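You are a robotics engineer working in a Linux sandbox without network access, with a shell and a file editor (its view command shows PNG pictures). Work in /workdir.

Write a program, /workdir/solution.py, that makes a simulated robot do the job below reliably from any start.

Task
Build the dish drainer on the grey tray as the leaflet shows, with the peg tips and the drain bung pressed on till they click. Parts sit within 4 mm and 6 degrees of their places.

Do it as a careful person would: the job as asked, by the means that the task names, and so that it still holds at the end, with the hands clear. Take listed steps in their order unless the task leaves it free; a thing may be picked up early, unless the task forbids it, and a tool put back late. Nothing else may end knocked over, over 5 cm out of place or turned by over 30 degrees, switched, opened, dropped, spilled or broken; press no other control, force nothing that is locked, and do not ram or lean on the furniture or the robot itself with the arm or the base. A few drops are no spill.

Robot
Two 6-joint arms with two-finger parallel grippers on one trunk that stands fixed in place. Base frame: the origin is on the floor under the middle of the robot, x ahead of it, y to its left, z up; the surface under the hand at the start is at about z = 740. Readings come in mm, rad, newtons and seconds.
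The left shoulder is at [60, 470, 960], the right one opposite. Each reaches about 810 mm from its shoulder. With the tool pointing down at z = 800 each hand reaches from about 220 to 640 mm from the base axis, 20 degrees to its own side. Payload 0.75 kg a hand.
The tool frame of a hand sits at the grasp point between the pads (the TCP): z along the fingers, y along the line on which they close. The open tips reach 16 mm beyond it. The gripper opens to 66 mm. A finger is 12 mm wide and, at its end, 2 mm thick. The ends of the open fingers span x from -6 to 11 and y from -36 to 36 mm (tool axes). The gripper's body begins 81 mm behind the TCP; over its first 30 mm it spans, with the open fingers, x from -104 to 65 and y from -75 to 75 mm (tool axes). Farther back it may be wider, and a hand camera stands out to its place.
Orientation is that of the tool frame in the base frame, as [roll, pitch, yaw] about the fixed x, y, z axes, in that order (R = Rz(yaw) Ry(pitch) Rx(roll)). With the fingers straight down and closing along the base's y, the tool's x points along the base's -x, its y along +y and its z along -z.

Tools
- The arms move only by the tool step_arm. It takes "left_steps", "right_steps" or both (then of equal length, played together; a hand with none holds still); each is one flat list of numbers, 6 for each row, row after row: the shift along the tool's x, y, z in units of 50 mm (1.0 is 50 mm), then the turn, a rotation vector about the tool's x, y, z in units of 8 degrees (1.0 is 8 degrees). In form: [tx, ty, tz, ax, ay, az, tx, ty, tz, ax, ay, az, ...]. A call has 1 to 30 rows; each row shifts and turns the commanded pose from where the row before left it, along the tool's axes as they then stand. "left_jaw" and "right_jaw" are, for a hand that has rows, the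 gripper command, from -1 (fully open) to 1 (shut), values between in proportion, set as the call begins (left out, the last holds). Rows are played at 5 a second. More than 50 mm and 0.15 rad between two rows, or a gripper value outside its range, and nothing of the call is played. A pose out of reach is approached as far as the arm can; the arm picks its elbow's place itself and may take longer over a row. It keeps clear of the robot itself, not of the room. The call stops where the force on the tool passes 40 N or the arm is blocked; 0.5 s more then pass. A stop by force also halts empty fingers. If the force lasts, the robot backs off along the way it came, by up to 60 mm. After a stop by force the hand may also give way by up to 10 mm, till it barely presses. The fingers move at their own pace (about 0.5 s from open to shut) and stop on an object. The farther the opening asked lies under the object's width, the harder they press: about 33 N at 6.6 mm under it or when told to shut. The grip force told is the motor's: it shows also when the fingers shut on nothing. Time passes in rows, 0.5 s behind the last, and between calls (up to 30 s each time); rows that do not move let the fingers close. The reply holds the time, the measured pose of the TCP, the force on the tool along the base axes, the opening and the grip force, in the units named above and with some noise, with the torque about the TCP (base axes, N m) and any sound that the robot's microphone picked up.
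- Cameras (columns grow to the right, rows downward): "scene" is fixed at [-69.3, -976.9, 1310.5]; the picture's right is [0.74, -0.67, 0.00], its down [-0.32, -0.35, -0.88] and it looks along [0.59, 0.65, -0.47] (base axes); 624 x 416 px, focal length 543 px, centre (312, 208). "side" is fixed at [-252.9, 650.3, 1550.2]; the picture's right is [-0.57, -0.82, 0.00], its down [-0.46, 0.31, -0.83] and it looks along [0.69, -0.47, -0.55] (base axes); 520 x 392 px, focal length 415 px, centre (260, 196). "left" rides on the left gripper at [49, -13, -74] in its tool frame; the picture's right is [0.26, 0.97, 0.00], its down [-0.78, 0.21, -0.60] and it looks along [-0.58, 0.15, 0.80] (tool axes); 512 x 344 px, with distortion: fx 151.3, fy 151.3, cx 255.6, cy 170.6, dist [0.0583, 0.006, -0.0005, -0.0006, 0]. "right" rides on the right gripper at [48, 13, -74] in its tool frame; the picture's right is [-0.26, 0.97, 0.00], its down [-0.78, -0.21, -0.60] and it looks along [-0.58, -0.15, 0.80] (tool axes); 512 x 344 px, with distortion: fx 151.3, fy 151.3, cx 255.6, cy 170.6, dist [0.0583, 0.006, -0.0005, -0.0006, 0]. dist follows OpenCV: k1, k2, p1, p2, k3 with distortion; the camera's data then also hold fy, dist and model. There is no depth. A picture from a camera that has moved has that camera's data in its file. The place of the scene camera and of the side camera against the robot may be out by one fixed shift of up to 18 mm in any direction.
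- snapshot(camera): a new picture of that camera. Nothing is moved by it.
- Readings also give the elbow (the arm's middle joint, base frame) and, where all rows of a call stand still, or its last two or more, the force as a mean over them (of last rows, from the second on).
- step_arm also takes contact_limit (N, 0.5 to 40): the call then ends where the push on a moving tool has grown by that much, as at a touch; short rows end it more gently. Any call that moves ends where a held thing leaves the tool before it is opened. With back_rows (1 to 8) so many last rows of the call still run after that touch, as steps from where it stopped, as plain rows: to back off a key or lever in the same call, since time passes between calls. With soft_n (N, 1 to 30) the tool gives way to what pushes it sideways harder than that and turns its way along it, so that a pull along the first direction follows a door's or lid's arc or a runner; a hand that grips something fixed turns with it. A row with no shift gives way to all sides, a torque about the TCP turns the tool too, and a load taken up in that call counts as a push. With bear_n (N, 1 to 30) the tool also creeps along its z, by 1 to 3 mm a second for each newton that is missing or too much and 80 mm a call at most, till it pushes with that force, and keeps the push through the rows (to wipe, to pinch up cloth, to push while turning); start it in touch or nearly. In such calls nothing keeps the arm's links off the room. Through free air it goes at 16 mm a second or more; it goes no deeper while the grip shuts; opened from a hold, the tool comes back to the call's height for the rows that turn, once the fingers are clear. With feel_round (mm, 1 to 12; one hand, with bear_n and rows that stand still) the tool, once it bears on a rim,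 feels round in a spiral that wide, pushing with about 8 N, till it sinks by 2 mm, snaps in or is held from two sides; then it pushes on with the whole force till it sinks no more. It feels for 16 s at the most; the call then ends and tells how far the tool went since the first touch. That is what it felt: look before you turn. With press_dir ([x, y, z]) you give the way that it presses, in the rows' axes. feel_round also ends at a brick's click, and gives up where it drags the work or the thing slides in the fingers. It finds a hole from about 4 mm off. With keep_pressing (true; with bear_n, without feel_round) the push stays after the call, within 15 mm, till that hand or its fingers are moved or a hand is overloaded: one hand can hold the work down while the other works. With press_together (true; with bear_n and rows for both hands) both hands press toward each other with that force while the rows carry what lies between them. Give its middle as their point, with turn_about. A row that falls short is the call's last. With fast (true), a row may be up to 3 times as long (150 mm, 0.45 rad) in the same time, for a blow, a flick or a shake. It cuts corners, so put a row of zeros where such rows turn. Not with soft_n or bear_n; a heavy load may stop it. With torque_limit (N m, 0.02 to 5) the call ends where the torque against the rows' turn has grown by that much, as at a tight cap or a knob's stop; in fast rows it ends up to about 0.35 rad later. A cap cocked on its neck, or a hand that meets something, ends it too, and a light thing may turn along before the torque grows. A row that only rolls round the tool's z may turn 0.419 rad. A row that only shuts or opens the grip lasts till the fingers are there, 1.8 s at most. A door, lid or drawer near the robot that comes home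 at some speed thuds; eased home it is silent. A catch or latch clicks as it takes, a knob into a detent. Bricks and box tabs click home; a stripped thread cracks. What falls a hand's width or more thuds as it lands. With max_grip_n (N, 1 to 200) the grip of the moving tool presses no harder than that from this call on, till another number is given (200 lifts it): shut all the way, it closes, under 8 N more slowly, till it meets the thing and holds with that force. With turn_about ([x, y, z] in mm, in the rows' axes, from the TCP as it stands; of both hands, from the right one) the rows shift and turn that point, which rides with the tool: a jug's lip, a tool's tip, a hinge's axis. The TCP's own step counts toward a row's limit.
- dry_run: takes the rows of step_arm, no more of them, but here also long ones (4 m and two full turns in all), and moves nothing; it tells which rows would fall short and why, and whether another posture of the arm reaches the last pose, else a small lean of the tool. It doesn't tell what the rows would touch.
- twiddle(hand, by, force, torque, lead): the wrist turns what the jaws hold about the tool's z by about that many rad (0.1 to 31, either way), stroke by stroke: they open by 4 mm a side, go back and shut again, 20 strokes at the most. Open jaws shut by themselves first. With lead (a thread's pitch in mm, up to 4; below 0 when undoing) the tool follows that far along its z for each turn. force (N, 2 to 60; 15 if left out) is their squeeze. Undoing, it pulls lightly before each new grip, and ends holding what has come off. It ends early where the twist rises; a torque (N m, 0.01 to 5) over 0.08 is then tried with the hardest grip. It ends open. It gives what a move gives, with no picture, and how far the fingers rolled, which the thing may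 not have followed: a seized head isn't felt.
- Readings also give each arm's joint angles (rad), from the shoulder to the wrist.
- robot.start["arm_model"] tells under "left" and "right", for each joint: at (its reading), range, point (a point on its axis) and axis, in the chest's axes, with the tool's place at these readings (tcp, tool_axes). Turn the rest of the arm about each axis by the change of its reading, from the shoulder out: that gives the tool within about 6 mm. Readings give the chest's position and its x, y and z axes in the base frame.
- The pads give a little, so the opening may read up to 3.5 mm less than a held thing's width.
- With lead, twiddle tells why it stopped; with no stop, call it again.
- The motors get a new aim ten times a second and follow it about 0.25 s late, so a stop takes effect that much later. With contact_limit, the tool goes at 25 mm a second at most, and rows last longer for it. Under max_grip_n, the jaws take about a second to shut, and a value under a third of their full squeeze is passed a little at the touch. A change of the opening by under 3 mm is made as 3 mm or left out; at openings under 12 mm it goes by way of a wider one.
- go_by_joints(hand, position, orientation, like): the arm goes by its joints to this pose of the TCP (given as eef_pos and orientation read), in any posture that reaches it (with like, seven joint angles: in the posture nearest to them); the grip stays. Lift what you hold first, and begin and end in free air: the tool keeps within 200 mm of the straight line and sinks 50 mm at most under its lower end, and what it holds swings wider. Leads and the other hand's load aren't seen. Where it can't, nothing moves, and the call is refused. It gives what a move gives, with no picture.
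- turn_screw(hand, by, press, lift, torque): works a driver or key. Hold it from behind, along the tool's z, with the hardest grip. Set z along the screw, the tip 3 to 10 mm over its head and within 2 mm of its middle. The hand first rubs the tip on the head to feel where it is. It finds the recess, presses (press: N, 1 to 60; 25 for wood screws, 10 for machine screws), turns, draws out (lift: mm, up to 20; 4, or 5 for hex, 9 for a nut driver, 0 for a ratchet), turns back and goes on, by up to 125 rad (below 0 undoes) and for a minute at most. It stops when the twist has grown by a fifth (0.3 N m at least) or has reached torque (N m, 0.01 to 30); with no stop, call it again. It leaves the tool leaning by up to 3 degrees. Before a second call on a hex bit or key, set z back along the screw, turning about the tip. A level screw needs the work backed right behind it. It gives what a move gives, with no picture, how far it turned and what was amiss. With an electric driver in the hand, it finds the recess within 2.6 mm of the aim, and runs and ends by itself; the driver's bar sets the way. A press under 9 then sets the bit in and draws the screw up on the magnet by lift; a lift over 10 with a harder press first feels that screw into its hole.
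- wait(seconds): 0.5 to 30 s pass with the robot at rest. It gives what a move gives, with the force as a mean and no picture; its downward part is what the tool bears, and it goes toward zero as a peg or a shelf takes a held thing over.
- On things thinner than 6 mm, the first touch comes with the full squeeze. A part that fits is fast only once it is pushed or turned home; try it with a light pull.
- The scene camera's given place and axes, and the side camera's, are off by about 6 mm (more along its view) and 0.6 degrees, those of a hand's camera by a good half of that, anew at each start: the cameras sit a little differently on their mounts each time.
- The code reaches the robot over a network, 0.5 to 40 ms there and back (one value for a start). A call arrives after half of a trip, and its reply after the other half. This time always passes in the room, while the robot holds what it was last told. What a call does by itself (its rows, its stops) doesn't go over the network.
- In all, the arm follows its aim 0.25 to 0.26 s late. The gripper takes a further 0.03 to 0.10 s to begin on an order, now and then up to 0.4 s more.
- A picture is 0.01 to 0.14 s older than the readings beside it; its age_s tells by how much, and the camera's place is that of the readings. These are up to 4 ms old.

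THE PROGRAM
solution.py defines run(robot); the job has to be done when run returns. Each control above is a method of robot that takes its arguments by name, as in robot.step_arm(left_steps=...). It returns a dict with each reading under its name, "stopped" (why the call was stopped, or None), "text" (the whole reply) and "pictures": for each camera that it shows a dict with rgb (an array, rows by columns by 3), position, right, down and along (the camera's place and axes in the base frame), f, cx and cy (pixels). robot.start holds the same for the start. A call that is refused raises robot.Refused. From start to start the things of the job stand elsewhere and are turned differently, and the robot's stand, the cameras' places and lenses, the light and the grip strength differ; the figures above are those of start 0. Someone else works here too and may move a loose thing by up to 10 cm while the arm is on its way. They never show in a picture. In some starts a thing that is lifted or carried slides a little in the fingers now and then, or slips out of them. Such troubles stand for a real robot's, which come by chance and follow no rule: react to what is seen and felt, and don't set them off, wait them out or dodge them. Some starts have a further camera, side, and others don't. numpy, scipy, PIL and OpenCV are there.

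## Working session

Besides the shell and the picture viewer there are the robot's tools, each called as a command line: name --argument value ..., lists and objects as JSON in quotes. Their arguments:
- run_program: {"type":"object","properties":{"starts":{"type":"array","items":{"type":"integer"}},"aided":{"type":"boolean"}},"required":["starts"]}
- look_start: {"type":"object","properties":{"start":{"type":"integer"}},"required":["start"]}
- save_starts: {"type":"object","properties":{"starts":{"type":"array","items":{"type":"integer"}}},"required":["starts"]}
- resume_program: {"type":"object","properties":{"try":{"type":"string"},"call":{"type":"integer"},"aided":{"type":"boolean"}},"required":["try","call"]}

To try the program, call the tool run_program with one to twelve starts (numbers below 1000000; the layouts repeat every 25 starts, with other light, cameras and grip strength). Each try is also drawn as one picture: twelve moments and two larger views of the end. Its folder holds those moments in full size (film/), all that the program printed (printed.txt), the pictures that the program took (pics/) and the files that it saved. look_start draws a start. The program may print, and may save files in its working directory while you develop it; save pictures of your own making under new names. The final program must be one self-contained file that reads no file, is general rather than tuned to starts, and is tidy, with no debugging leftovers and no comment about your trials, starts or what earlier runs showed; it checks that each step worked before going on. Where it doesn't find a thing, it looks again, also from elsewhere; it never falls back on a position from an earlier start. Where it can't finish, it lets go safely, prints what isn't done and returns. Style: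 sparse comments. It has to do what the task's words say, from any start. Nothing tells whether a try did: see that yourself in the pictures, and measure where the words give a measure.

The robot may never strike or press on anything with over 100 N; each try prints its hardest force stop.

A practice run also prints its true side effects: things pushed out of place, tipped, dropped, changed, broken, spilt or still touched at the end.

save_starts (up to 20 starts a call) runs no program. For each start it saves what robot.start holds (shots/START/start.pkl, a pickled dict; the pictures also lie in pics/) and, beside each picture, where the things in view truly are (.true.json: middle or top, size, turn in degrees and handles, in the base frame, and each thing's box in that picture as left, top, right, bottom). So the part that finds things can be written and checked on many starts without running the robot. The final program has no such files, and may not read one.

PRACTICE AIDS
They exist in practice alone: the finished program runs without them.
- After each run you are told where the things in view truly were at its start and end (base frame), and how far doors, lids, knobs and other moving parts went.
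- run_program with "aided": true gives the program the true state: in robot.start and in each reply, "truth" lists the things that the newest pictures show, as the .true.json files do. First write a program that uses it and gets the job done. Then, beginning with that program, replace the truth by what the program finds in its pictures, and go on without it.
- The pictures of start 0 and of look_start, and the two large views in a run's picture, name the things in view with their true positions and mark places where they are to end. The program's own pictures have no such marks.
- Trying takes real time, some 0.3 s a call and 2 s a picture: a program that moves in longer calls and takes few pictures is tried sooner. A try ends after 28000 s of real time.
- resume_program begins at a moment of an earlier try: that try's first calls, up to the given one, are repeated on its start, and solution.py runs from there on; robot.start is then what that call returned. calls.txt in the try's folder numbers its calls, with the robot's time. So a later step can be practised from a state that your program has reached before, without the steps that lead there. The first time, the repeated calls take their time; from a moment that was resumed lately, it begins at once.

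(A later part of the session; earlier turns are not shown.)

View /workdir/dev/v/a.png

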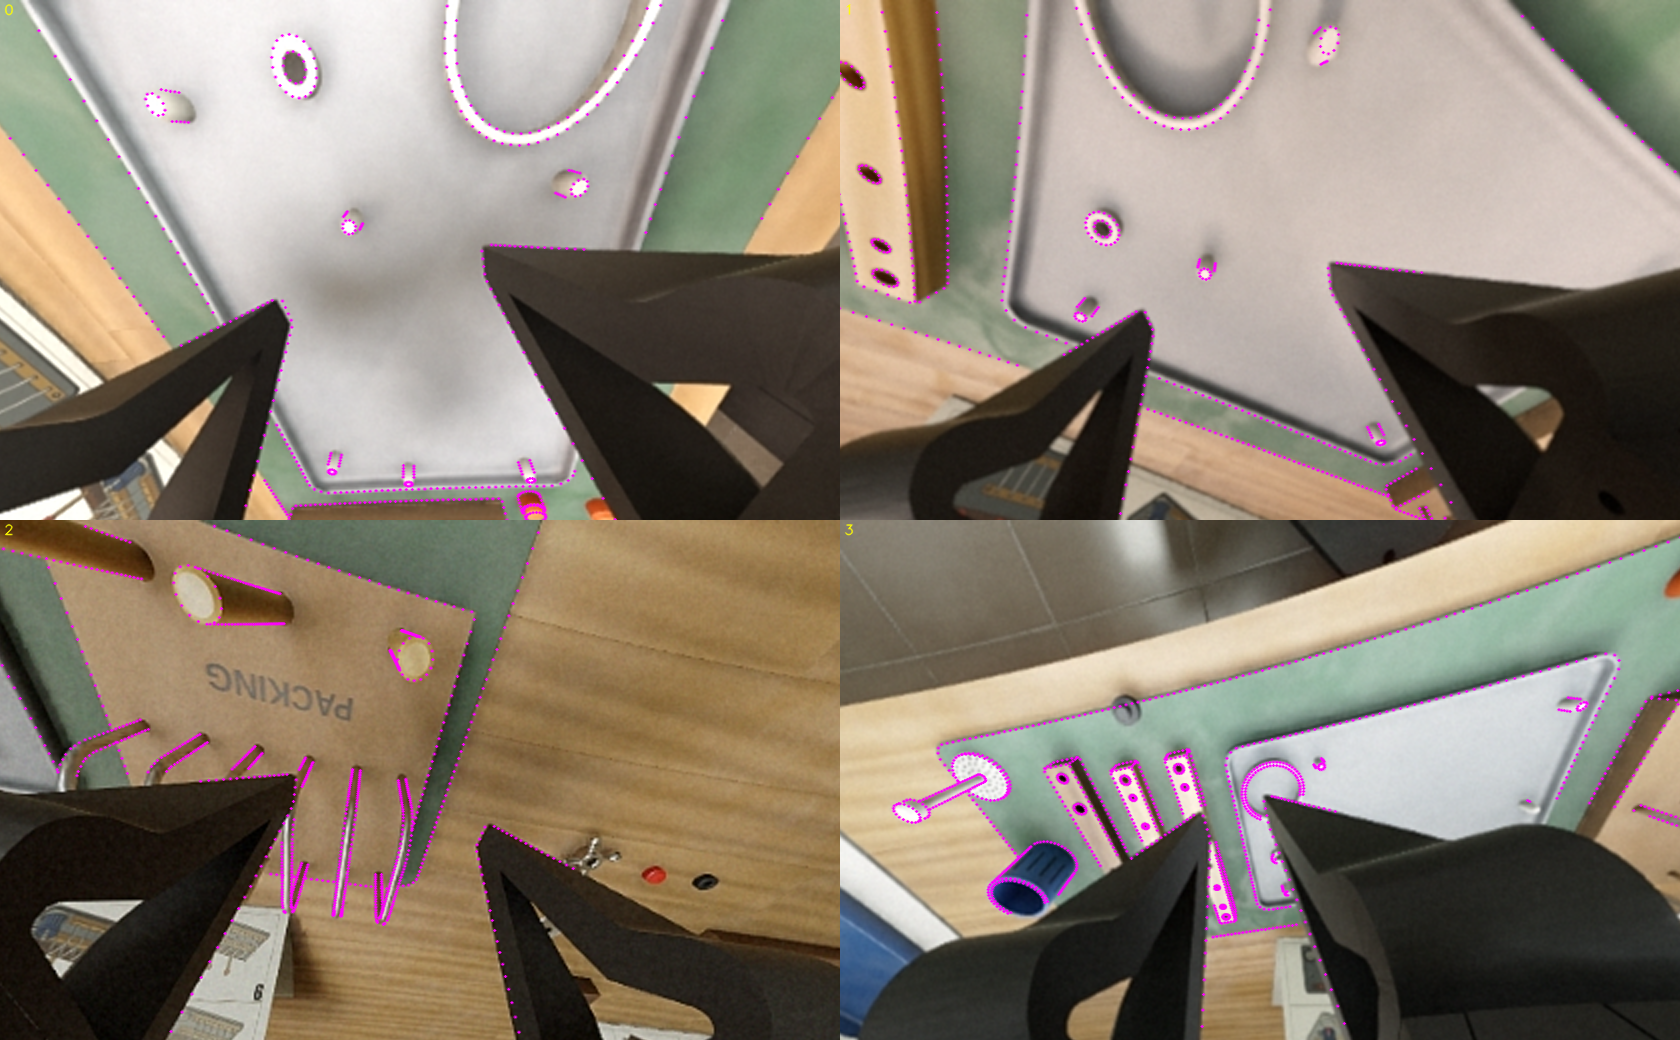

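```bash
cd /workdir; ls -la . dev dev/src; wc -l dev/src/*.py dev/*.py
```

```text
.:
total 36
drwxr-xr-x  7 agent agent 4096 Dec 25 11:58 .
drwxr-xr-x 22 root  root  4096 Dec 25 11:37 ..
drwxr-xr-x  4 agent agent 4096 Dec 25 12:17 dev
drwxr-xr-x  2 agent agent 4096 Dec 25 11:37 pics
drwxr-xr-x  6 agent agent 4096 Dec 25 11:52 runs
drwxr-xr-x 27 agent agent 4096 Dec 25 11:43 shots
-rw-r--r--  1 agent agent 2907 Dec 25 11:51 solution.py
drwxr-xr-x  3 agent agent 4096 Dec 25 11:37 start0

dev:
total 530296
drwxr-xr-x 4 agent agent      4096 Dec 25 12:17 .
drwxr-xr-x 7 agent agent      4096 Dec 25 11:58 ..
-rw-r--r-- 1 agent agent      4075 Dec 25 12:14 ba.py
-rw-r--r-- 1 agent agent     12952 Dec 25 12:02 core0.py
-rw-r--r-- 1 agent agent    474630 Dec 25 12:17 fitted.pkl
-rw-r--r-- 1 agent agent      2014 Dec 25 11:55 kin0.py
-rw-r--r-- 1 agent agent       786 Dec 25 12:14 lib.py
-rw-r--r-- 1 agent agent       559 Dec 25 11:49 show.py
drwxr-xr-x 2 agent agent      4096 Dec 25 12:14 src
-rw-r--r-- 1 agent agent      1159 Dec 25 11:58 t1.py
-rw-r--r-- 1 agent agent      2827 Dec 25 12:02 t2.py
-rw-r--r-- 1 agent agent      2061 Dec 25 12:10 t3.py
drwxr-xr-x 2 agent agent      4096 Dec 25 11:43 v
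-rw-r--r-- 1 agent agent 271236060 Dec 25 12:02 views.pkl
-rw-r--r-- 1 agent agent 271240653 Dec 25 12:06 views2.pkl

dev/src:
total 40
drwxr-xr-x 2 agent agent  4096 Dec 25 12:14 .
drwxr-xr-x 4 agent agent  4096 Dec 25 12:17 ..
-rw-r--r-- 1 agent agent  2007 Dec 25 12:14 a_math.py
-rw-r--r-- 1 agent agent  8483 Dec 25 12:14 b_shapes.py
-rw-r--r-- 1 agent agent 15071 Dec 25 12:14 c_vision.py
   69 dev/src/a_math.py
  167 dev/src/b_shapes.py
  287 dev/src/c_vision.py
   65 dev/ba.py
  178 dev/core0.py
   38 dev/kin0.py
   12 dev/lib.py
   11 dev/show.py
   21 dev/t1.py
   49 dev/t2.py
   34 dev/t3.py
  931 total
```

```bash
cd /workdir/dev; cat src/a_math.py src/b_shapes.py
```

```text
"""Builds the dish drainer: rails, hoops, pegs, tips, bung, cup and strainer, in the leaflet's order.

The hand cameras are matched against models of the parts. One filter keeps the poses of all things
and the errors of both arms, so every grasp and fit is aimed by what the last picture showed.
Lengths are in mm and angles in rad.
"""
import itertools

import cv2
import numpy as np
from scipy.spatial import ConvexHull
from scipy.spatial.transform import Rotation

EX, EY, EZ = np.eye(3)
DEG = np.pi / 180
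TABLE_Z, MAT_Z = 740.0, 750.0
inv, norm = np.linalg.inv, np.linalg.norm


def unit(v):
    return v / np.maximum(norm(v, axis=-1, keepdims=True), 1e-9)


def dot(a, b):
    return np.einsum('...i,...i->...', a, b)


def pose(p=(0, 0, 0), turn=(0, 0, 0)):
    """Poses from positions and rotation vectors, single or stacked."""
    p, turn = np.broadcast_arrays(np.asarray(p, float), np.asarray(turn, float))
    T = np.zeros(p.shape[:-1] + (4, 4))
    T[..., :3, :3] = cv2.Rodrigues(turn.copy())[0] if p.ndim == 1 else Rotation.from_rotvec(turn.copy()).as_matrix()
    T[..., :3, 3] = p
    T[..., 3, 3] = 1
    return T


def from_axes(p, *axes):
    T = pose(p)
    u, _, v = np.linalg.svd(np.column_stack(axes))
    T[:3, :3] = u @ v
    return T


def spin(turn, about=(0, 0, 0)):
    return pose(about, turn) @ pose(-np.asarray(about, float))


def rotvec(T):
    return Rotation.from_matrix(T[..., :3, :3]).as_rotvec()


def carry(T, points):
    return points @ np.swapaxes(T[..., :3, :3], -1, -2) + (T[..., None, :3, 3] if T.ndim > 2 else T[:3, 3])


def offset(a, b):
    """The shift and the turn that lead from pose a to pose b."""
    return b[:3, 3] - a[:3, 3], rotvec(b @ inv(a))


def blend(a, b, share):
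    shift, turn = offset(a, b)
    return pose(shift * share) @ spin(turn * share, a[:3, 3]) @ a


def screw(axes, through):
    """Twists (velocity at the origin, then spin) of unit turns about the axes, as columns."""
    return np.vstack([np.cross(through, axes).T, axes.T])
ANY, BRIGHT, DARK, WARM, COOL, GREEN, RED = range(7)
TINTS = np.array([[0, 0, 0], [1, 1, 1], [-1, -1, -1], [3, 1, -4], [-1, -2, 3], [-3, 3, 0], [3, -3, 0]], np.float32) / 3


class Shape:
    """The edges of a thing that show in a picture, and the solids that hide what lies behind it.

    A mark is a point on an edge: place, direction, the two faces' normals, radius (on a rod's outline),
    length, and how the inside differs in colour across a crease and across the outline.
    """

    def __init__(self, tint):
        self.tint, self.marks, self.rods, self.hulls = tint, np.zeros((0, 16)), np.zeros((0, 7)), []

    def mark(self, points, along, face, other, radius, length, crease, outline):
        columns = [np.broadcast_to(v, points.shape) for v in (points, along, face, other)]
        rest = np.tile([radius, length, crease, self.tint if outline is None else outline], (len(points), 1))
        self.marks = np.vstack([self.marks, np.hstack(columns + [rest])])

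    def line(self, a, b, face, other, count, crease=ANY, outline=None):
        a, b = np.array(a, float), np.array(b, float)
        along = unit(np.cross(face, other))
        share = (np.arange(count)[:, None] + 0.5) / count
        self.mark(a + (b - a) * share, along, face, other, 0, norm(b - a) / count, crease, outline)

    def ring(self, centre, radius, count, up=1, wall=1, crease=BRIGHT, outline=None, arc=(0, 2 * np.pi)):
        """A round edge of a face that looks up or down; its wall looks outward (1) or inward (-1)."""
        angle = arc[0] + (np.arange(count) + 0.5) / count * (arc[1] - arc[0])
        out = np.c_[np.cos(angle), np.sin(angle), np.zeros(count)]
        other = out if wall > 0 else EZ * up
        self.mark(centre + radius * out, np.cross(EZ * up, out * wall), EZ * up, other, 0,
                  radius * (arc[1] - arc[0]) / count, crease, outline)

    def rod(self, a, b, radius, count, outline=None):
        a, b = np.array(a, float), np.array(b, float)
        self.rods = np.vstack([self.rods, np.r_[a, b, radius]])
        for side in (1, -1) if count else ():
            points = a + (b - a) * (np.arange(count)[:, None] + 0.5) / count
            self.mark(points, side * unit(b - a), 0, 0, radius, norm(b - a) / count, ANY, outline)

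    def hull(self, corners):
        self.hulls.append(np.unique(ConvexHull(corners).equations.round(4), axis=0))

    def box(self, low, high, counts):
        self.hull(list(itertools.product(*zip(low, high))))
        for (i, j, k), si, sj in itertools.product(((2, 1, 0), (2, 0, 1), (0, 1, 2)), (0, 1), (0, 1)):
            a = np.array(low, float)
            a[i], a[j] = (low, high)[si][i], (low, high)[sj][j]
            b = a.copy()
            b[k] = high[k]
            self.line(a, b, np.eye(3)[i] * (2 * si - 1), np.eye(3)[j] * (2 * sj - 1), counts[k],
                      BRIGHT if i == 2 and si else ANY)

    def rounded(self, low, high, radius, z, counts, **style):
        (x0, y0), (x1, y1) = np.add(low, radius), np.subtract(high, radius)
        corners = np.array([(x1, y1, z), (x0, y1, z), (x0, y0, z), (x1, y0, z)], float)
        for i, out in enumerate((EY, -EX, -EY, EX)):
            self.ring(corners[i], radius, 4, arc=(i * np.pi / 2, (i + 1) * np.pi / 2), **style)
            self.line(corners[i] + out * radius, corners[(i + 1) % 4] + out * radius, EZ, out, counts[i % 2], **style)


class D:
    floor, rim_z, rim_x, rim_y, rim_r = 4, 11, 160, 110, 15
    pin_r, pin_top, pin_z, pin_h = 4, 3, 17, 22
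    hx, hy0, hy1, hp, py, pp = -36, -75.5, 20.4, 104, 80.3, 118
    ring_x, ring_y, ring_r, ring_ri, ring_z = 118, -58, 32.5, 29, 15
    boss_x, boss_y, boss_r, boss_ri, boss_z = 122, 28, 8, 4, 11
    pinhole, hole, peghole = 4.7, 3.3, 6.2
    ho_x0, ho_x1, ho_y, ho_z = -147, 65.4, 103.5, 22
    mat_x0, mat_x1, mat_y0, mat_y1 = -250, 80, -750, 130
    hoop_w, hoop_z, hoop_c, hoop_r = 48, 88.3, 24, 3
    peg_r, peg_top = 6, 5.2
    tip_r, tip_z, tip_r2 = 10, 12, 8.3
    cup_ri, str_t, str_r, knob_r, knob_z, knob_z2 = 25, 3.4, 4, 8, 77, 87
    bung_r, bung_z, bung_r2, bung_h = 12, 14, 6.5, 24
    fax, faz, fbx, fbz, ffx, ffy, fox, foy, fay = 6, 16.4, -2.5, 15, -19.8, 7.2, 18.5, 22.4, 2


def tray_shape():
    s = Shape(COOL)
    s.rounded((-D.rim_x, -D.rim_y), (D.rim_x, D.rim_y), D.rim_r, D.rim_z, (50, 34), crease=BRIGHT)
    s.hull(list(itertools.product((-156, 156), (-106, 106), (0, D.floor))))
    pins = [(D.hx + g * D.hp, y) for g in (-1, 1) for y in (D.hy0, D.hy1)] + [(g * D.pp, D.py) for g in (-1, 1)]
    for x, y in pins:
        s.rod((x, y, D.floor), (x, y, D.pin_z), D.pin_r, 5, ANY)
        s.ring((x, y, D.pin_h), D.pin_top, 10, outline=BRIGHT)
    s.ring((D.ring_x, D.ring_y, D.ring_z), D.ring_r, 60, outline=BRIGHT)
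    s.ring((D.ring_x, D.ring_y, D.ring_z), D.ring_ri, 56, wall=-1)
    s.ring((D.boss_x, D.boss_y, D.boss_z), D.boss_r, 20, outline=BRIGHT)
    s.ring((D.boss_x, D.boss_y, D.boss_z), D.boss_ri, 12, wall=-1)
    return s


def rail_shape(length, width, height, holes):
    s = Shape(WARM)
    s.box((-length / 2, -width / 2, 0), (length / 2, width / 2, height), (50, 5, 4))
    for x, radius in holes:
        s.ring((x, 0, height), radius, 14, wall=-1)
    return s


def bench_shape():
    """The green mat with the packing block on it, from the middle of the hoops."""
    s = Shape(WARM)
    s.box((D.ho_x0, -D.ho_y, 0), (D.ho_x1, D.ho_y, D.ho_z), (40, 40, 4))
    s.rounded((D.mat_x0, D.mat_y0), (D.mat_x1, D.mat_y1), 15, 0, (55, 145), crease=BRIGHT, outline=GREEN)
    return s


def hoop_shape():
    s = Shape(ANY)
    bend = [(D.hoop_w - D.hoop_c * (1 - np.cos(a)), D.hoop_z - D.hoop_c * (1 - np.sin(a))) for a in np.linspace(0, np.pi / 2, 5)]
    half = [(D.hoop_w, 0)] + bend
    path = half + [(-x, z) for x, z in half[::-1]]
    for (x0, z0), (x1, z1) in zip(path, path[1:]):
        s.rod((x0, 0, z0), (x1, 0, z1), D.hoop_r, 20 if np.hypot(x1 - x0, z1 - z0) > 20 else 3)
    for x in (-D.hoop_w, D.hoop_w):
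        s.ring((x, 0, 0), D.hoop_r, 8, up=-1, crease=ANY)
    return s


def stack_shape(tint, *steps):
    """A round thing from its steps: bottom, top and radius."""
    s = Shape(tint)
    for z0, z1, radius in steps:
        count = int(radius * 1.2) + 10
        s.rod((0, 0, z0), (0, 0, z1), radius, int((z1 - z0) / 3))
        s.ring((0, 0, z0), radius, count, up=-1, crease=ANY)
        s.ring((0, 0, z1), radius, count)
    return s


def finger_shape(side):
    """From the pad's plane; it looks toward -y if side is 1."""
    s, flip = Shape(DARK), np.array([1, side, 1])
    tip, heel, back, knee = np.array([(D.fax, 0, D.faz), (D.fbx, 0, D.fbz), (D.ffx, D.ffy, -60), (D.fox, D.foy, -38)]) * flip
    thick = EY * side * D.fay
    s.hull([tip, heel, back, knee, tip + thick, heel + thick, flip * (18.7, 5.7, -40), flip * (-20, 25, -60)])
    s.hull([flip * (x, y, z) for x, z in ((18.7, -39), (25, -44), (27.5, -51), (25, -58), (19.5, -61), (-19, -60)) for y in (6, 24)])
    s.hull([flip * c for c in itertools.product((-20, 19.5), (7, 25), (-81, -60))])
    for a, b, out, count in ((tip + thick, blend_points(tip + thick, knee, 0.55), EY * side + EX, 16), (tip, heel, EZ, 4),
                             (heel, blend_points(heel, back, 0.85), -EX - EY * side, 20)):
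        eye = np.array([48, -side * 20, -74]) - a
        along = unit(b - a) * np.sign(np.cross(b - a, eye) @ out)
        s.mark(a + (b - a) * (np.arange(count)[:, None] + 0.5) / count, along, unit(eye), unit(eye), 0, norm(b - a) / count, DARK, DARK)
    return s


def blend_points(a, b, share):
    return a + (b - a) * share


def make_shapes():
    cup = stack_shape(COOL, (0, 72, 28))
    cup.ring((0, 0, 72), D.cup_ri, 40, wall=-1)
    return {
        'bench': bench_shape(), 'tray': tray_shape(), 'hoop': hoop_shape(), 'cup': cup,
        'hoop rail': rail_shape(230, 22, 22, [(x, D.hole) for x in range(-85, 86, 34)] + [(x, D.pinhole) for x in (-D.hp, D.hp)]),
        'peg rail': rail_shape(260, 26, 24, [(x, D.peghole) for x in (-85, 0, 85)] + [(x, D.pinhole) for x in (-D.pp, D.pp)]),
        'peg': stack_shape(ANY, (0, 117.3, D.peg_r)),
        'tip': stack_shape(RED, (0, D.tip_z, D.tip_r), (D.tip_z, 18, D.tip_r2)),
        'bung': stack_shape(DARK, (0, D.bung_z, D.bung_r), (D.bung_z, D.bung_h, D.bung_r2)),
        'strainer': stack_shape(ANY, (0, D.str_t, 24), (D.str_t, D.knob_z, D.str_r), (D.knob_z, D.knob_z2, D.knob_r)),
        'finger+': finger_shape(1), 'finger-': finger_shape(-1)}


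SHAPES = make_shapes()
```

```bash
cd /workdir/dev; cat src/c_vision.py; cat lib.py show.py kin0.py
```

```text
def outline(marks, eye):
    """Where the marks lie as seen from the eye, their outward directions, their tints and if they face it."""
    points, along, radius = marks[:, :3], marks[:, 3:6], marks[:, 12]
    sight = eye[..., None, :] - points
    first, second = (dot(unit(sight), marks[:, k:k + 3]) > 0.04 for k in (6, 9))
    across = sight - along * dot(sight, along)[..., None]
    lean = np.minimum(radius / np.maximum(norm(across, axis=-1), 1e-6), 1)[..., None]
    points = points + radius[:, None] * (unit(across) * lean + np.cross(along, unit(across)) * np.sqrt(1 - lean ** 2))
    along = np.where((first | (radius > 0))[..., None], along, -along)
    tint = np.where(first & second, marks[:, 14], marks[:, 15]).astype(int)
    return points, along, tint, first | second | ((radius > 0) & (lean[..., 0] < 0.85))


def hidden(eye, points, things):
    """Which points have a solid between them and the eye."""
    far = norm(points - eye, axis=1)
    rays = (points - eye) / far[:, None]
    result = np.zeros(len(points), bool)
    rods = [np.zeros((0, 8))]
    for thing in things:
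        T, grow = thing.T, thing.margin
        for planes in thing.shape.hulls:
            normals = planes[:, :3] @ T[:3, :3].T
            height = normals @ (eye - T[:3, 3]) + planes[:, 3] - grow
            rate = rays @ normals.T + 1e-9
            enter = np.where(rate < 0, -height / rate, 0).max(1)
            result |= (enter < np.where(rate > 0, -height / rate, 1e9).min(1)) & (enter < far - 0.5)
        own = thing.shape.rods
        rods.append(np.c_[carry(T, own[:, :3]), carry(T, own[:, 3:6]), own[:, 6] + grow, np.full(len(own), grow)])
    rods = np.vstack(rods)
    length, axis = norm(rods[:, 3:6] - rods[:, :3], axis=1), unit(rods[:, 3:6] - rods[:, :3])
    height = dot(eye - rods[:, :3], axis)
    aside = eye - rods[:, :3] - axis * height[:, None]
    rate, b = rays @ axis.T + 1e-9, rays @ aside.T
    a = 1 - rate * rate + 1e-9
    root = b * b - a * (dot(aside, aside) - rods[:, 6] ** 2)
    i, j = np.nonzero(root > 0)
    a, b, root = a[i, j], b[i, j], np.sqrt(root[i, j])
    ends = np.array([-rods[j, 7] - height[j], length[j] + rods[j, 7] - height[j]]) / rate[i, j]
    enter, leave = np.maximum((-b - root) / a, ends.min(0)), np.minimum((root - b) / a, ends.max(0))
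    result[i[(enter < leave) & (leave > 0) & (enter < far[i] - 0.5)]] = True
    return result


def edge_strength(change, tint):
    """From 0 to 1: how much a relative change of colour, going outward, is like the expected edge."""
    grey = change.mean(-1)
    size = np.sqrt(grey ** 2 + 2 * ((change - grey[..., None]) ** 2).sum(-1))
    agrees = np.clip(0.5 - dot(change, TINTS[tint]) / (0.25 * size + 0.004), 0.1, 1)
    return size ** 2 / (size ** 2 + 0.035 ** 2) * np.where(tint == ANY, 0.8, agrees)


class View:
    """One picture; its camera is a frame of the map."""

    def __init__(self, picture, camera):
        self.camera, self.rgb = camera, picture['rgb']
        self.focal = np.array([picture['f'], picture.get('fy', picture['f'])])
        self.centre = np.array([picture['cx'], picture['cy']])
        self.lens = np.array(picture.get('dist', np.zeros(5)), float)
        self.image = cv2.GaussianBlur(self.rgb.astype(np.float32), (0, 0), 0.55)
        self.size = np.array(self.rgb.shape[1::-1])
        self.slopes = {}

    def project(self, points):
        """Pixels of points given in the camera's frame."""
        depth = np.maximum(points[..., 2], 1e-3)
        x, y = np.clip(points[..., 0] / depth, -4, 4), np.clip(points[..., 1] / depth, -4, 4)
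        r = x * x + y * y
        k1, k2, p1, p2, _ = self.lens
        gain = 1 + r * (k1 + r * k2) + 2 * p1 * y + 2 * p2 * x
        return np.stack([x * gain + p2 * r, y * gain + p1 * r], -1) * self.focal + self.centre

    def rays(self, pixels):
        matrix = np.array([[self.focal[0], 0, self.centre[0]], [0, self.focal[1], self.centre[1]], [0, 0, 1]])
        flat = cv2.undistortPoints(np.asarray(pixels, float).reshape(-1, 1, 2), matrix, self.lens)[:, 0]
        return np.c_[flat, np.ones(len(flat))] @ self.camera.T[:3, :3].T

    def trace(self, marks, relative):
        """Marks of a thing at poses relative to the camera: points, pixels, outward normals, weights and tints."""
        eye = -dot(np.swapaxes(relative[..., :3, :3], -1, -2), relative[..., None, :3, 3])
        points, along, tint, facing = outline(marks, eye)
        seen = carry(relative, points)
        pixels = self.project(seen)
        step = (self.project(carry(relative, points + along * 0.1)) - pixels) * 10
        inside = (pixels > 2).all(-1) & (pixels < self.size - 3).all(-1) & (seen[..., 2] > 8)
        weight = np.minimum(norm(step, axis=-1) * marks[:, 13] / 3, 1) * (facing & inside)
        return seen, pixels, unit(step)[..., ::-1] * [-1, 1], weight, tint

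    def nearest_edges(self, pixels, normals, tint, spread):
        """For each mark: how far outward the likeliest edge lies, and its strength."""
        reach = np.ceil(2.5 * spread.max()) + 1
        steps = np.arange(-reach, reach + 0.1, 0.5)
        grid = pixels[:, None] + normals[:, None] * steps[:, None]
        sideways = (normals[:, ::-1] * [-0.9, 0.9])[:, None]
        profile = sum(cv2.remap(self.image, (grid + k * sideways).astype(np.float32), None, cv2.INTER_CUBIC,
                                borderMode=cv2.BORDER_REPLICATE) for k in (-1, 0, 1)) / 3
        change, steps = profile[:, 2:] - profile[:, :-2], steps[1:-1]
        size = norm(change, axis=-1)
        worth = edge_strength(change / (profile[:, 1:-1] + 40), tint[:, None])
        worth[:, 1:-1] *= (size[:, 1:-1] >= size[:, :-2]) & (size[:, 1:-1] > size[:, 2:])
        best = np.argmax((worth * np.exp(-0.5 * (steps / spread[:, None]) ** 2))[:, 1:-1], axis=1) + 1
        rows = np.arange(len(best))
        a, b, c = (size[rows, best + k] for k in (-1, 0, 1))
        return steps[best] + 0.25 * np.clip((a - c) / np.minimum(a - 2 * b + c, -1e-6), -1, 1), worth[rows, best]

    def response(self, pixels, normals, tint, blur):
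        """Edge strength right at the pixels, in the picture blurred so far."""
        if blur not in self.slopes:
            soft = cv2.GaussianBlur(np.log(self.image + 40), (0, 0), blur)
            self.slopes[blur] = [cv2.Sobel(soft, cv2.CV_32F, i, 1 - i, ksize=1) * (0.2 + 0.25 * blur) for i in (1, 0)]
        gx, gy = (cv2.remap(g, pixels.astype(np.float32), None, cv2.INTER_LINEAR) for g in self.slopes[blur])
        nx, ny = normals[..., :1].astype(np.float32), normals[..., 1:].astype(np.float32)
        across, along = gx * nx + gy * ny, gx * ny - gy * nx
        straight = dot(across, across) / (dot(across, across) + 4 * dot(along, along) + 1e-9)
        return edge_strength(across, tint) * straight


class Frame:
    """A pose in a parent frame, with six error states in the map: shifts and turns about a pivot."""
    shape, margin = None, -0.3

    def __init__(self, chart, parent, local, sigma):
        self.chart, self.states = chart, chart.allot(6)
        self.attach(parent, local, sigma)

    def attach(self, parent, local, sigma, pivot=None):
        self.parent, self.local = parent, local
        self.pivot = np.zeros(3) if pivot is None else carry(inv(local), np.asarray(pivot, float))
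        self.chart.reset(self.states, sigma)

    @property
    def T(self):
        return self.local if self.parent is None else self.parent.T @ self.local

    def twists(self):
        """The frame's twist in the world for each state of the map."""
        if self.parent is None:
            result, axes = np.zeros((6, len(self.chart.cov))), np.eye(3)
        else:
            result, axes = self.parent.twists(), self.parent.T[:3, :3].T
        result[:3, self.states[:3]] = axes.T
        result[:, self.states[3:]] = screw(axes, carry(self.T, self.pivot))
        return result

    def correct(self, change):
        self.local = pose(change[:3]) @ spin(change[3:], carry(self.local, self.pivot)) @ self.local

    def loosen(self, sigma):
        self.chart.cov[self.states, self.states] += np.square(sigma)


class Thing(Frame):
    def __init__(self, chart, kind, parent, local, sigma):
        super().__init__(chart, parent, local, sigma)
        self.kind, self.shape = kind, SHAPES[kind]
        self.match = self.shown = 0
        chart.things.append(self)


class Chart:
    """The map: frames, their joint covariance, and how a picture corrects them."""

    def __init__(self):
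        self.cov, self.owners, self.things = np.zeros((0, 0)), [], []
        self.random = np.random.default_rng(0)

    def allot(self, count):
        first = len(self.cov)
        self.cov = np.pad(self.cov, (0, count))
        return np.arange(first, first + count)

    def reset(self, states, sigma):
        self.cov[states, :] = self.cov[:, states] = 0
        self.cov[states, states] = np.square(sigma)

    def shift(self, change):
        for owner in self.owners + self.things:
            owner.correct(change[owner.states])

    def relative_twists(self, view, thing):
        """How the thing moves in the camera's frame with each state."""
        back = inv(view.camera.T)
        adjoint = np.kron(np.eye(2), back[:3, :3])
        adjoint[:3, 3:] = np.cross(back[:3, 3], back[:3, :3].T).T
        return adjoint @ (thing.twists() - view.camera.twists())

    def visible(self, view, things):
        """For each thing, the marks that should show."""
        camera = view.camera.T
        traces = [view.trace(t.shape.marks, inv(camera) @ t.T) for t in things]
        points = np.vstack([tr[0][tr[3] > 0] for tr in traces])
        owner = np.concatenate([np.full((tr[3] > 0).sum(), t.margin > 0) for t, tr in zip(things, traces)])
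        covered = np.zeros(len(points), bool)
        covered[~owner] = hidden(camera[:3, 3], carry(camera, points[~owner]), self.things)
        covered[owner] = hidden(camera[:3, 3], carry(camera, points[owner]), [t for t in self.things if t.margin < 0])
        result, first = {}, 0
        for thing, tr in zip(things, traces):
            marks = thing.shape.marks[tr[3] > 0]
            result[thing], first = marks[~covered[first:first + len(marks)]], first + len(marks)
        return result

    def search(self, view, things, count=1200):
        """Moves the things together to where their edges agree best, as far as their uncertainty allows."""
        camera = inv(view.camera.T)
        marks = [moved_marks(m, camera @ t.T) for t, m in self.visible(view, things).items()]
        if sum(map(len, marks)) < 12:
            return
        twists = self.relative_twists(view, things[0])
        marks = np.vstack(marks)
        seen, pixels, _, weight, _ = view.trace(marks, np.eye(4))
        if weight.sum() < 3:
            return
        pick = self.random.choice(len(marks), min(160, (weight > 0).sum()), replace=False, p=weight / weight.sum())
        marks, middle = marks[pick], seen[pick].mean(0)
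        marks[:, 13] = 100
        twists[:3] += np.cross(twists[3:].T, middle).T
        cov = twists @ self.cov @ twists.T + np.diag([1e-4] * 3 + [1e-9] * 3)
        root = np.linalg.cholesky(cov)

        def place(draws):
            moves = draws @ root.T
            return pose(moves[:, :3] + middle, moves[:, 3:]) @ pose(-middle)

        draws = self.random.normal(size=(count, 6))
        spread = np.median(norm(view.trace(marks, place(draws[:30]))[1] - pixels[pick], axis=-1))
        for blur in (5, 3.5, 2.4, 1.6, 1.1, 0.8, 0.8):
            if blur > max(0.6 * spread, 1.1):
                continue
            _, at, normals, weight, tint = view.trace(marks, place(draws))
            score = (view.response(at, normals, tint, blur) * (weight > 0)).sum(1) + 0.25 * (weight == 0).sum(1)
            best = draws[np.argsort(0.004 * dot(draws, draws) - score / len(marks))[:count // 40]]
            parents = best[self.random.integers(len(best), size=(2, count // 2))]
            draws = parents[0] + self.random.normal(size=(count // 2, 1)) * 0.25 * (parents[1] - parents[0])
            draws += self.random.normal(size=draws.shape) * self.random.uniform(0.2, 1.5, (len(draws), 1)) * min(blur / spread, 0.6)
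            draws[:len(best)] = best
        self.shift(self.cov @ twists.T @ np.linalg.solve(cov, root @ best[0]))
        return self.cov @ twists.T @ np.linalg.solve(cov, root @ best[0])

    def fit(self, view, things=None, moved=None, spreads=(2.5, 2, 1.5, 1.2, 1, 1), keep=True):
        """Corrects the map by the picture's edges. Each thing is told how much of it showed and matched."""
        things = self.things if things is None else things
        size = len(self.cov)
        moved = np.zeros(size) if moved is None else moved
        for turn, spread in enumerate(spreads):
            if turn in (0, len(spreads) - 2):
                for thing in things:
                    thing.match = thing.shown = 0
                shown = {t: m for t, m in self.visible(view, things).items() if len(m) > 5}
                twists = {t: self.relative_twists(view, t) for t in shown}
                if not shown:
                    return
            camera = inv(view.camera.T)
            traces = [view.trace(m, camera @ t.T) for t, m in shown.items()]
            seen, pixels, normals, weight, tint = (np.concatenate(x) for x in zip(*traces))
            gap, strength = view.nearest_edges(pixels, normals, tint, np.full(len(pixels), spread))
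            push = np.stack([dot(view.project(seen + e * 0.05) - pixels, normals) / 0.05 for e in np.eye(3)], 1)
            rows = np.hstack([push, np.cross(seen, push)])
            ends = np.cumsum([0] + [len(m) for m in shown.values()])
            change = np.zeros(size)
            for _ in range(2):
                info, pull = np.zeros((size, size)), np.zeros(size)
                for thing, a, b in zip(shown, ends, ends[1:]):
                    J, A, w = rows[a:b], twists[thing], weight[a:b]
                    miss = gap[a:b] - J @ (A @ change)
                    thing.shown = w.sum()
                    thing.match = (w * strength[a:b] * np.exp(-(miss / 0.9) ** 2)).sum() / max(w.sum(), 1e-6)
                    w = w * strength[a:b] / (1 + (miss / (0.7 * spread)) ** 2) ** 2 / 0.8 ** 2
                    own = (J.T * w) @ J
                    slack = np.hstack([np.eye(6, 3) * 0.15, screw(np.eye(3), seen[a:b].mean(0)) * 0.001])
                    damp = inv(np.eye(6) + own @ slack @ slack.T)
                    info += A.T @ (damp @ own) @ A
                    pull += A.T @ (damp @ (J.T @ (w * gap[a:b])))
                after = np.linalg.solve(np.eye(size) + self.cov @ info, self.cov)
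                change = after @ (pull + info @ moved) - moved
            self.shift(change)
            moved = moved + change
        if keep:
            self.cov = (after + after.T) / 2
        return moved


def moved_marks(marks, T):
    result = marks.copy()
    result[:, :3] = carry(T, marks[:, :3])
    result[:, 3:12] = (marks[:, 3:12].reshape(-1, 3, 3) @ T[:3, :3].T).reshape(-1, 9)
    return result
import glob,os,sys,pickle,time
os.environ.setdefault('OMP_NUM_THREADS','1'); os.environ.setdefault('OPENBLAS_NUM_THREADS','1')
sys.path.insert(0,'/workdir/dev')
for _f in sorted(glob.glob('/workdir/dev/src/*.py')): exec(compile(open(_f).read(),_f,'exec'))
from show import sheet
np.set_printoptions(precision=2,suppress=True,linewidth=170)
def overlay(chart,view,z=2,things=None,crop=None):
    im=cv2.resize(view.rgb,None,fx=z,fy=z,interpolation=cv2.INTER_CUBIC)
    for t,m in chart.visible(view,things or chart.things).items():
        _,u,n,w,_=view.trace(m,inv(view.camera.T)@t.T)
        for p in u[w>0]: cv2.circle(im,tuple(int(k) for k in np.rint(((p+.5)*z-.5)*8)),5+z,(255,0,255),-1,cv2.LINE_AA,3)
    return im if crop is None else im[crop[1]*z:crop[3]*z,crop[0]*z:crop[2]*z]
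import cv2, numpy as np
def sheet(ims,cols,path,z=1,labels=None):
    out=[]
    for i,im in enumerate(ims):
        im=np.ascontiguousarray(im)
        if z!=1: im=cv2.resize(im,None,fx=z,fy=z,interpolation=cv2.INTER_CUBIC if z>1 else cv2.INTER_AREA)
        else: im=im.copy()
        cv2.putText(im,str(labels[i] if labels else i),(4,14),0,0.45,(255,255,0),1,cv2.LINE_AA)
        out.append(im)
    while len(out)%cols: out.append(np.zeros_like(out[0]))
    cv2.imwrite(path,np.vstack([np.hstack(out[r:r+cols]) for r in range(0,len(out),cols)])[:,:,::-1])
import numpy as np, pickle
from scipy.spatial.transform import Rotation as Rot
np.set_printoptions(precision=3,suppress=True,linewidth=170)
def rot(v): return Rot.from_rotvec(v).as_matrix()
J=[0,1,3,4,5,6]
class Kin:
    def __init__(s,start,h):
        m=start['arm_model'][h]; c=np.array(start['chest position']); A=np.array(start['chest axes']).T
        s.at=np.array(m['at'])[J]; s.pt=np.array(m['point'])[J]@A.T+c; s.ax=np.array(m['axis'])[J]@A.T
        s.ax/=np.linalg.norm(s.ax,axis=1)[:,None]
        s.p=A@m['tcp']+c; u,_,v=np.linalg.svd(A@np.array(m['tool_axes']).T); s.R=u@v
    def fk(s,q):
        R=np.eye(3); t=np.zeros(3); P=[];X=[]
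        for i in range(6):
            P.append(R@s.pt[i]+t); X.append(R@s.ax[i])
            r=rot(s.ax[i]*(q[i]-s.at[i])); t=t+R@(s.pt[i]-r@s.pt[i]); R=R@r
        return R@s.p+t,R@s.R,np.array(P),np.array(X)
    def ik(s,p,R,q):
        q=q.copy()
        for _ in range(30):
            p0,R0,P,X=s.fk(q); Jm=np.vstack([np.cross(X,p0-P).T,X.T*200])
            e=np.r_[p-p0,200*Rot.from_matrix(R@R0.T).as_rotvec()]
            q+=np.clip(np.linalg.solve(Jm.T@Jm+1e-2*np.eye(6),Jm.T@e),-.2,.2)
        return q
if __name__=='__main__':
  D=np.diag([-1.,1,-1])
  def ori(yaw,tilt=0,az=0):
        a=np.radians(az)
        return Rot.from_rotvec(np.radians(tilt)*np.array([np.sin(a),-np.cos(a),0])).as_matrix()@Rot.from_euler('z',yaw,degrees=True).as_matrix()@D
  for st in (0,3):
    start,log=pickle.load(open(f'runs/004_start{st}/log.pkl','rb'))
    K=Kin(start,'right'); print(K.fk(np.zeros(6)))
    ql=None
    for tag,c,pic,r in log[:25]:
        q=np.array(r['right_joint angles'])[J]; p,R,_,_=K.fk(q)
        pr=np.array(r['right_eef_pos']); Rr=Rot.from_euler('xyz',r['right_orientation']).as_matrix()
        qm=K.ik(pr,Rr,q); qc=K.ik(np.array(tag[0])+[470,-260,0],ori(*tag[1]),q)
        print((p-pr).round(1),'cmd-meas',((qc-qm)*1000).round(0),'dq',((qm-ql)*1000).round(0) if ql is not None else '', 'cam',(Rr.T@(pic['position']-pr)).round(1)); ql=qm
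```

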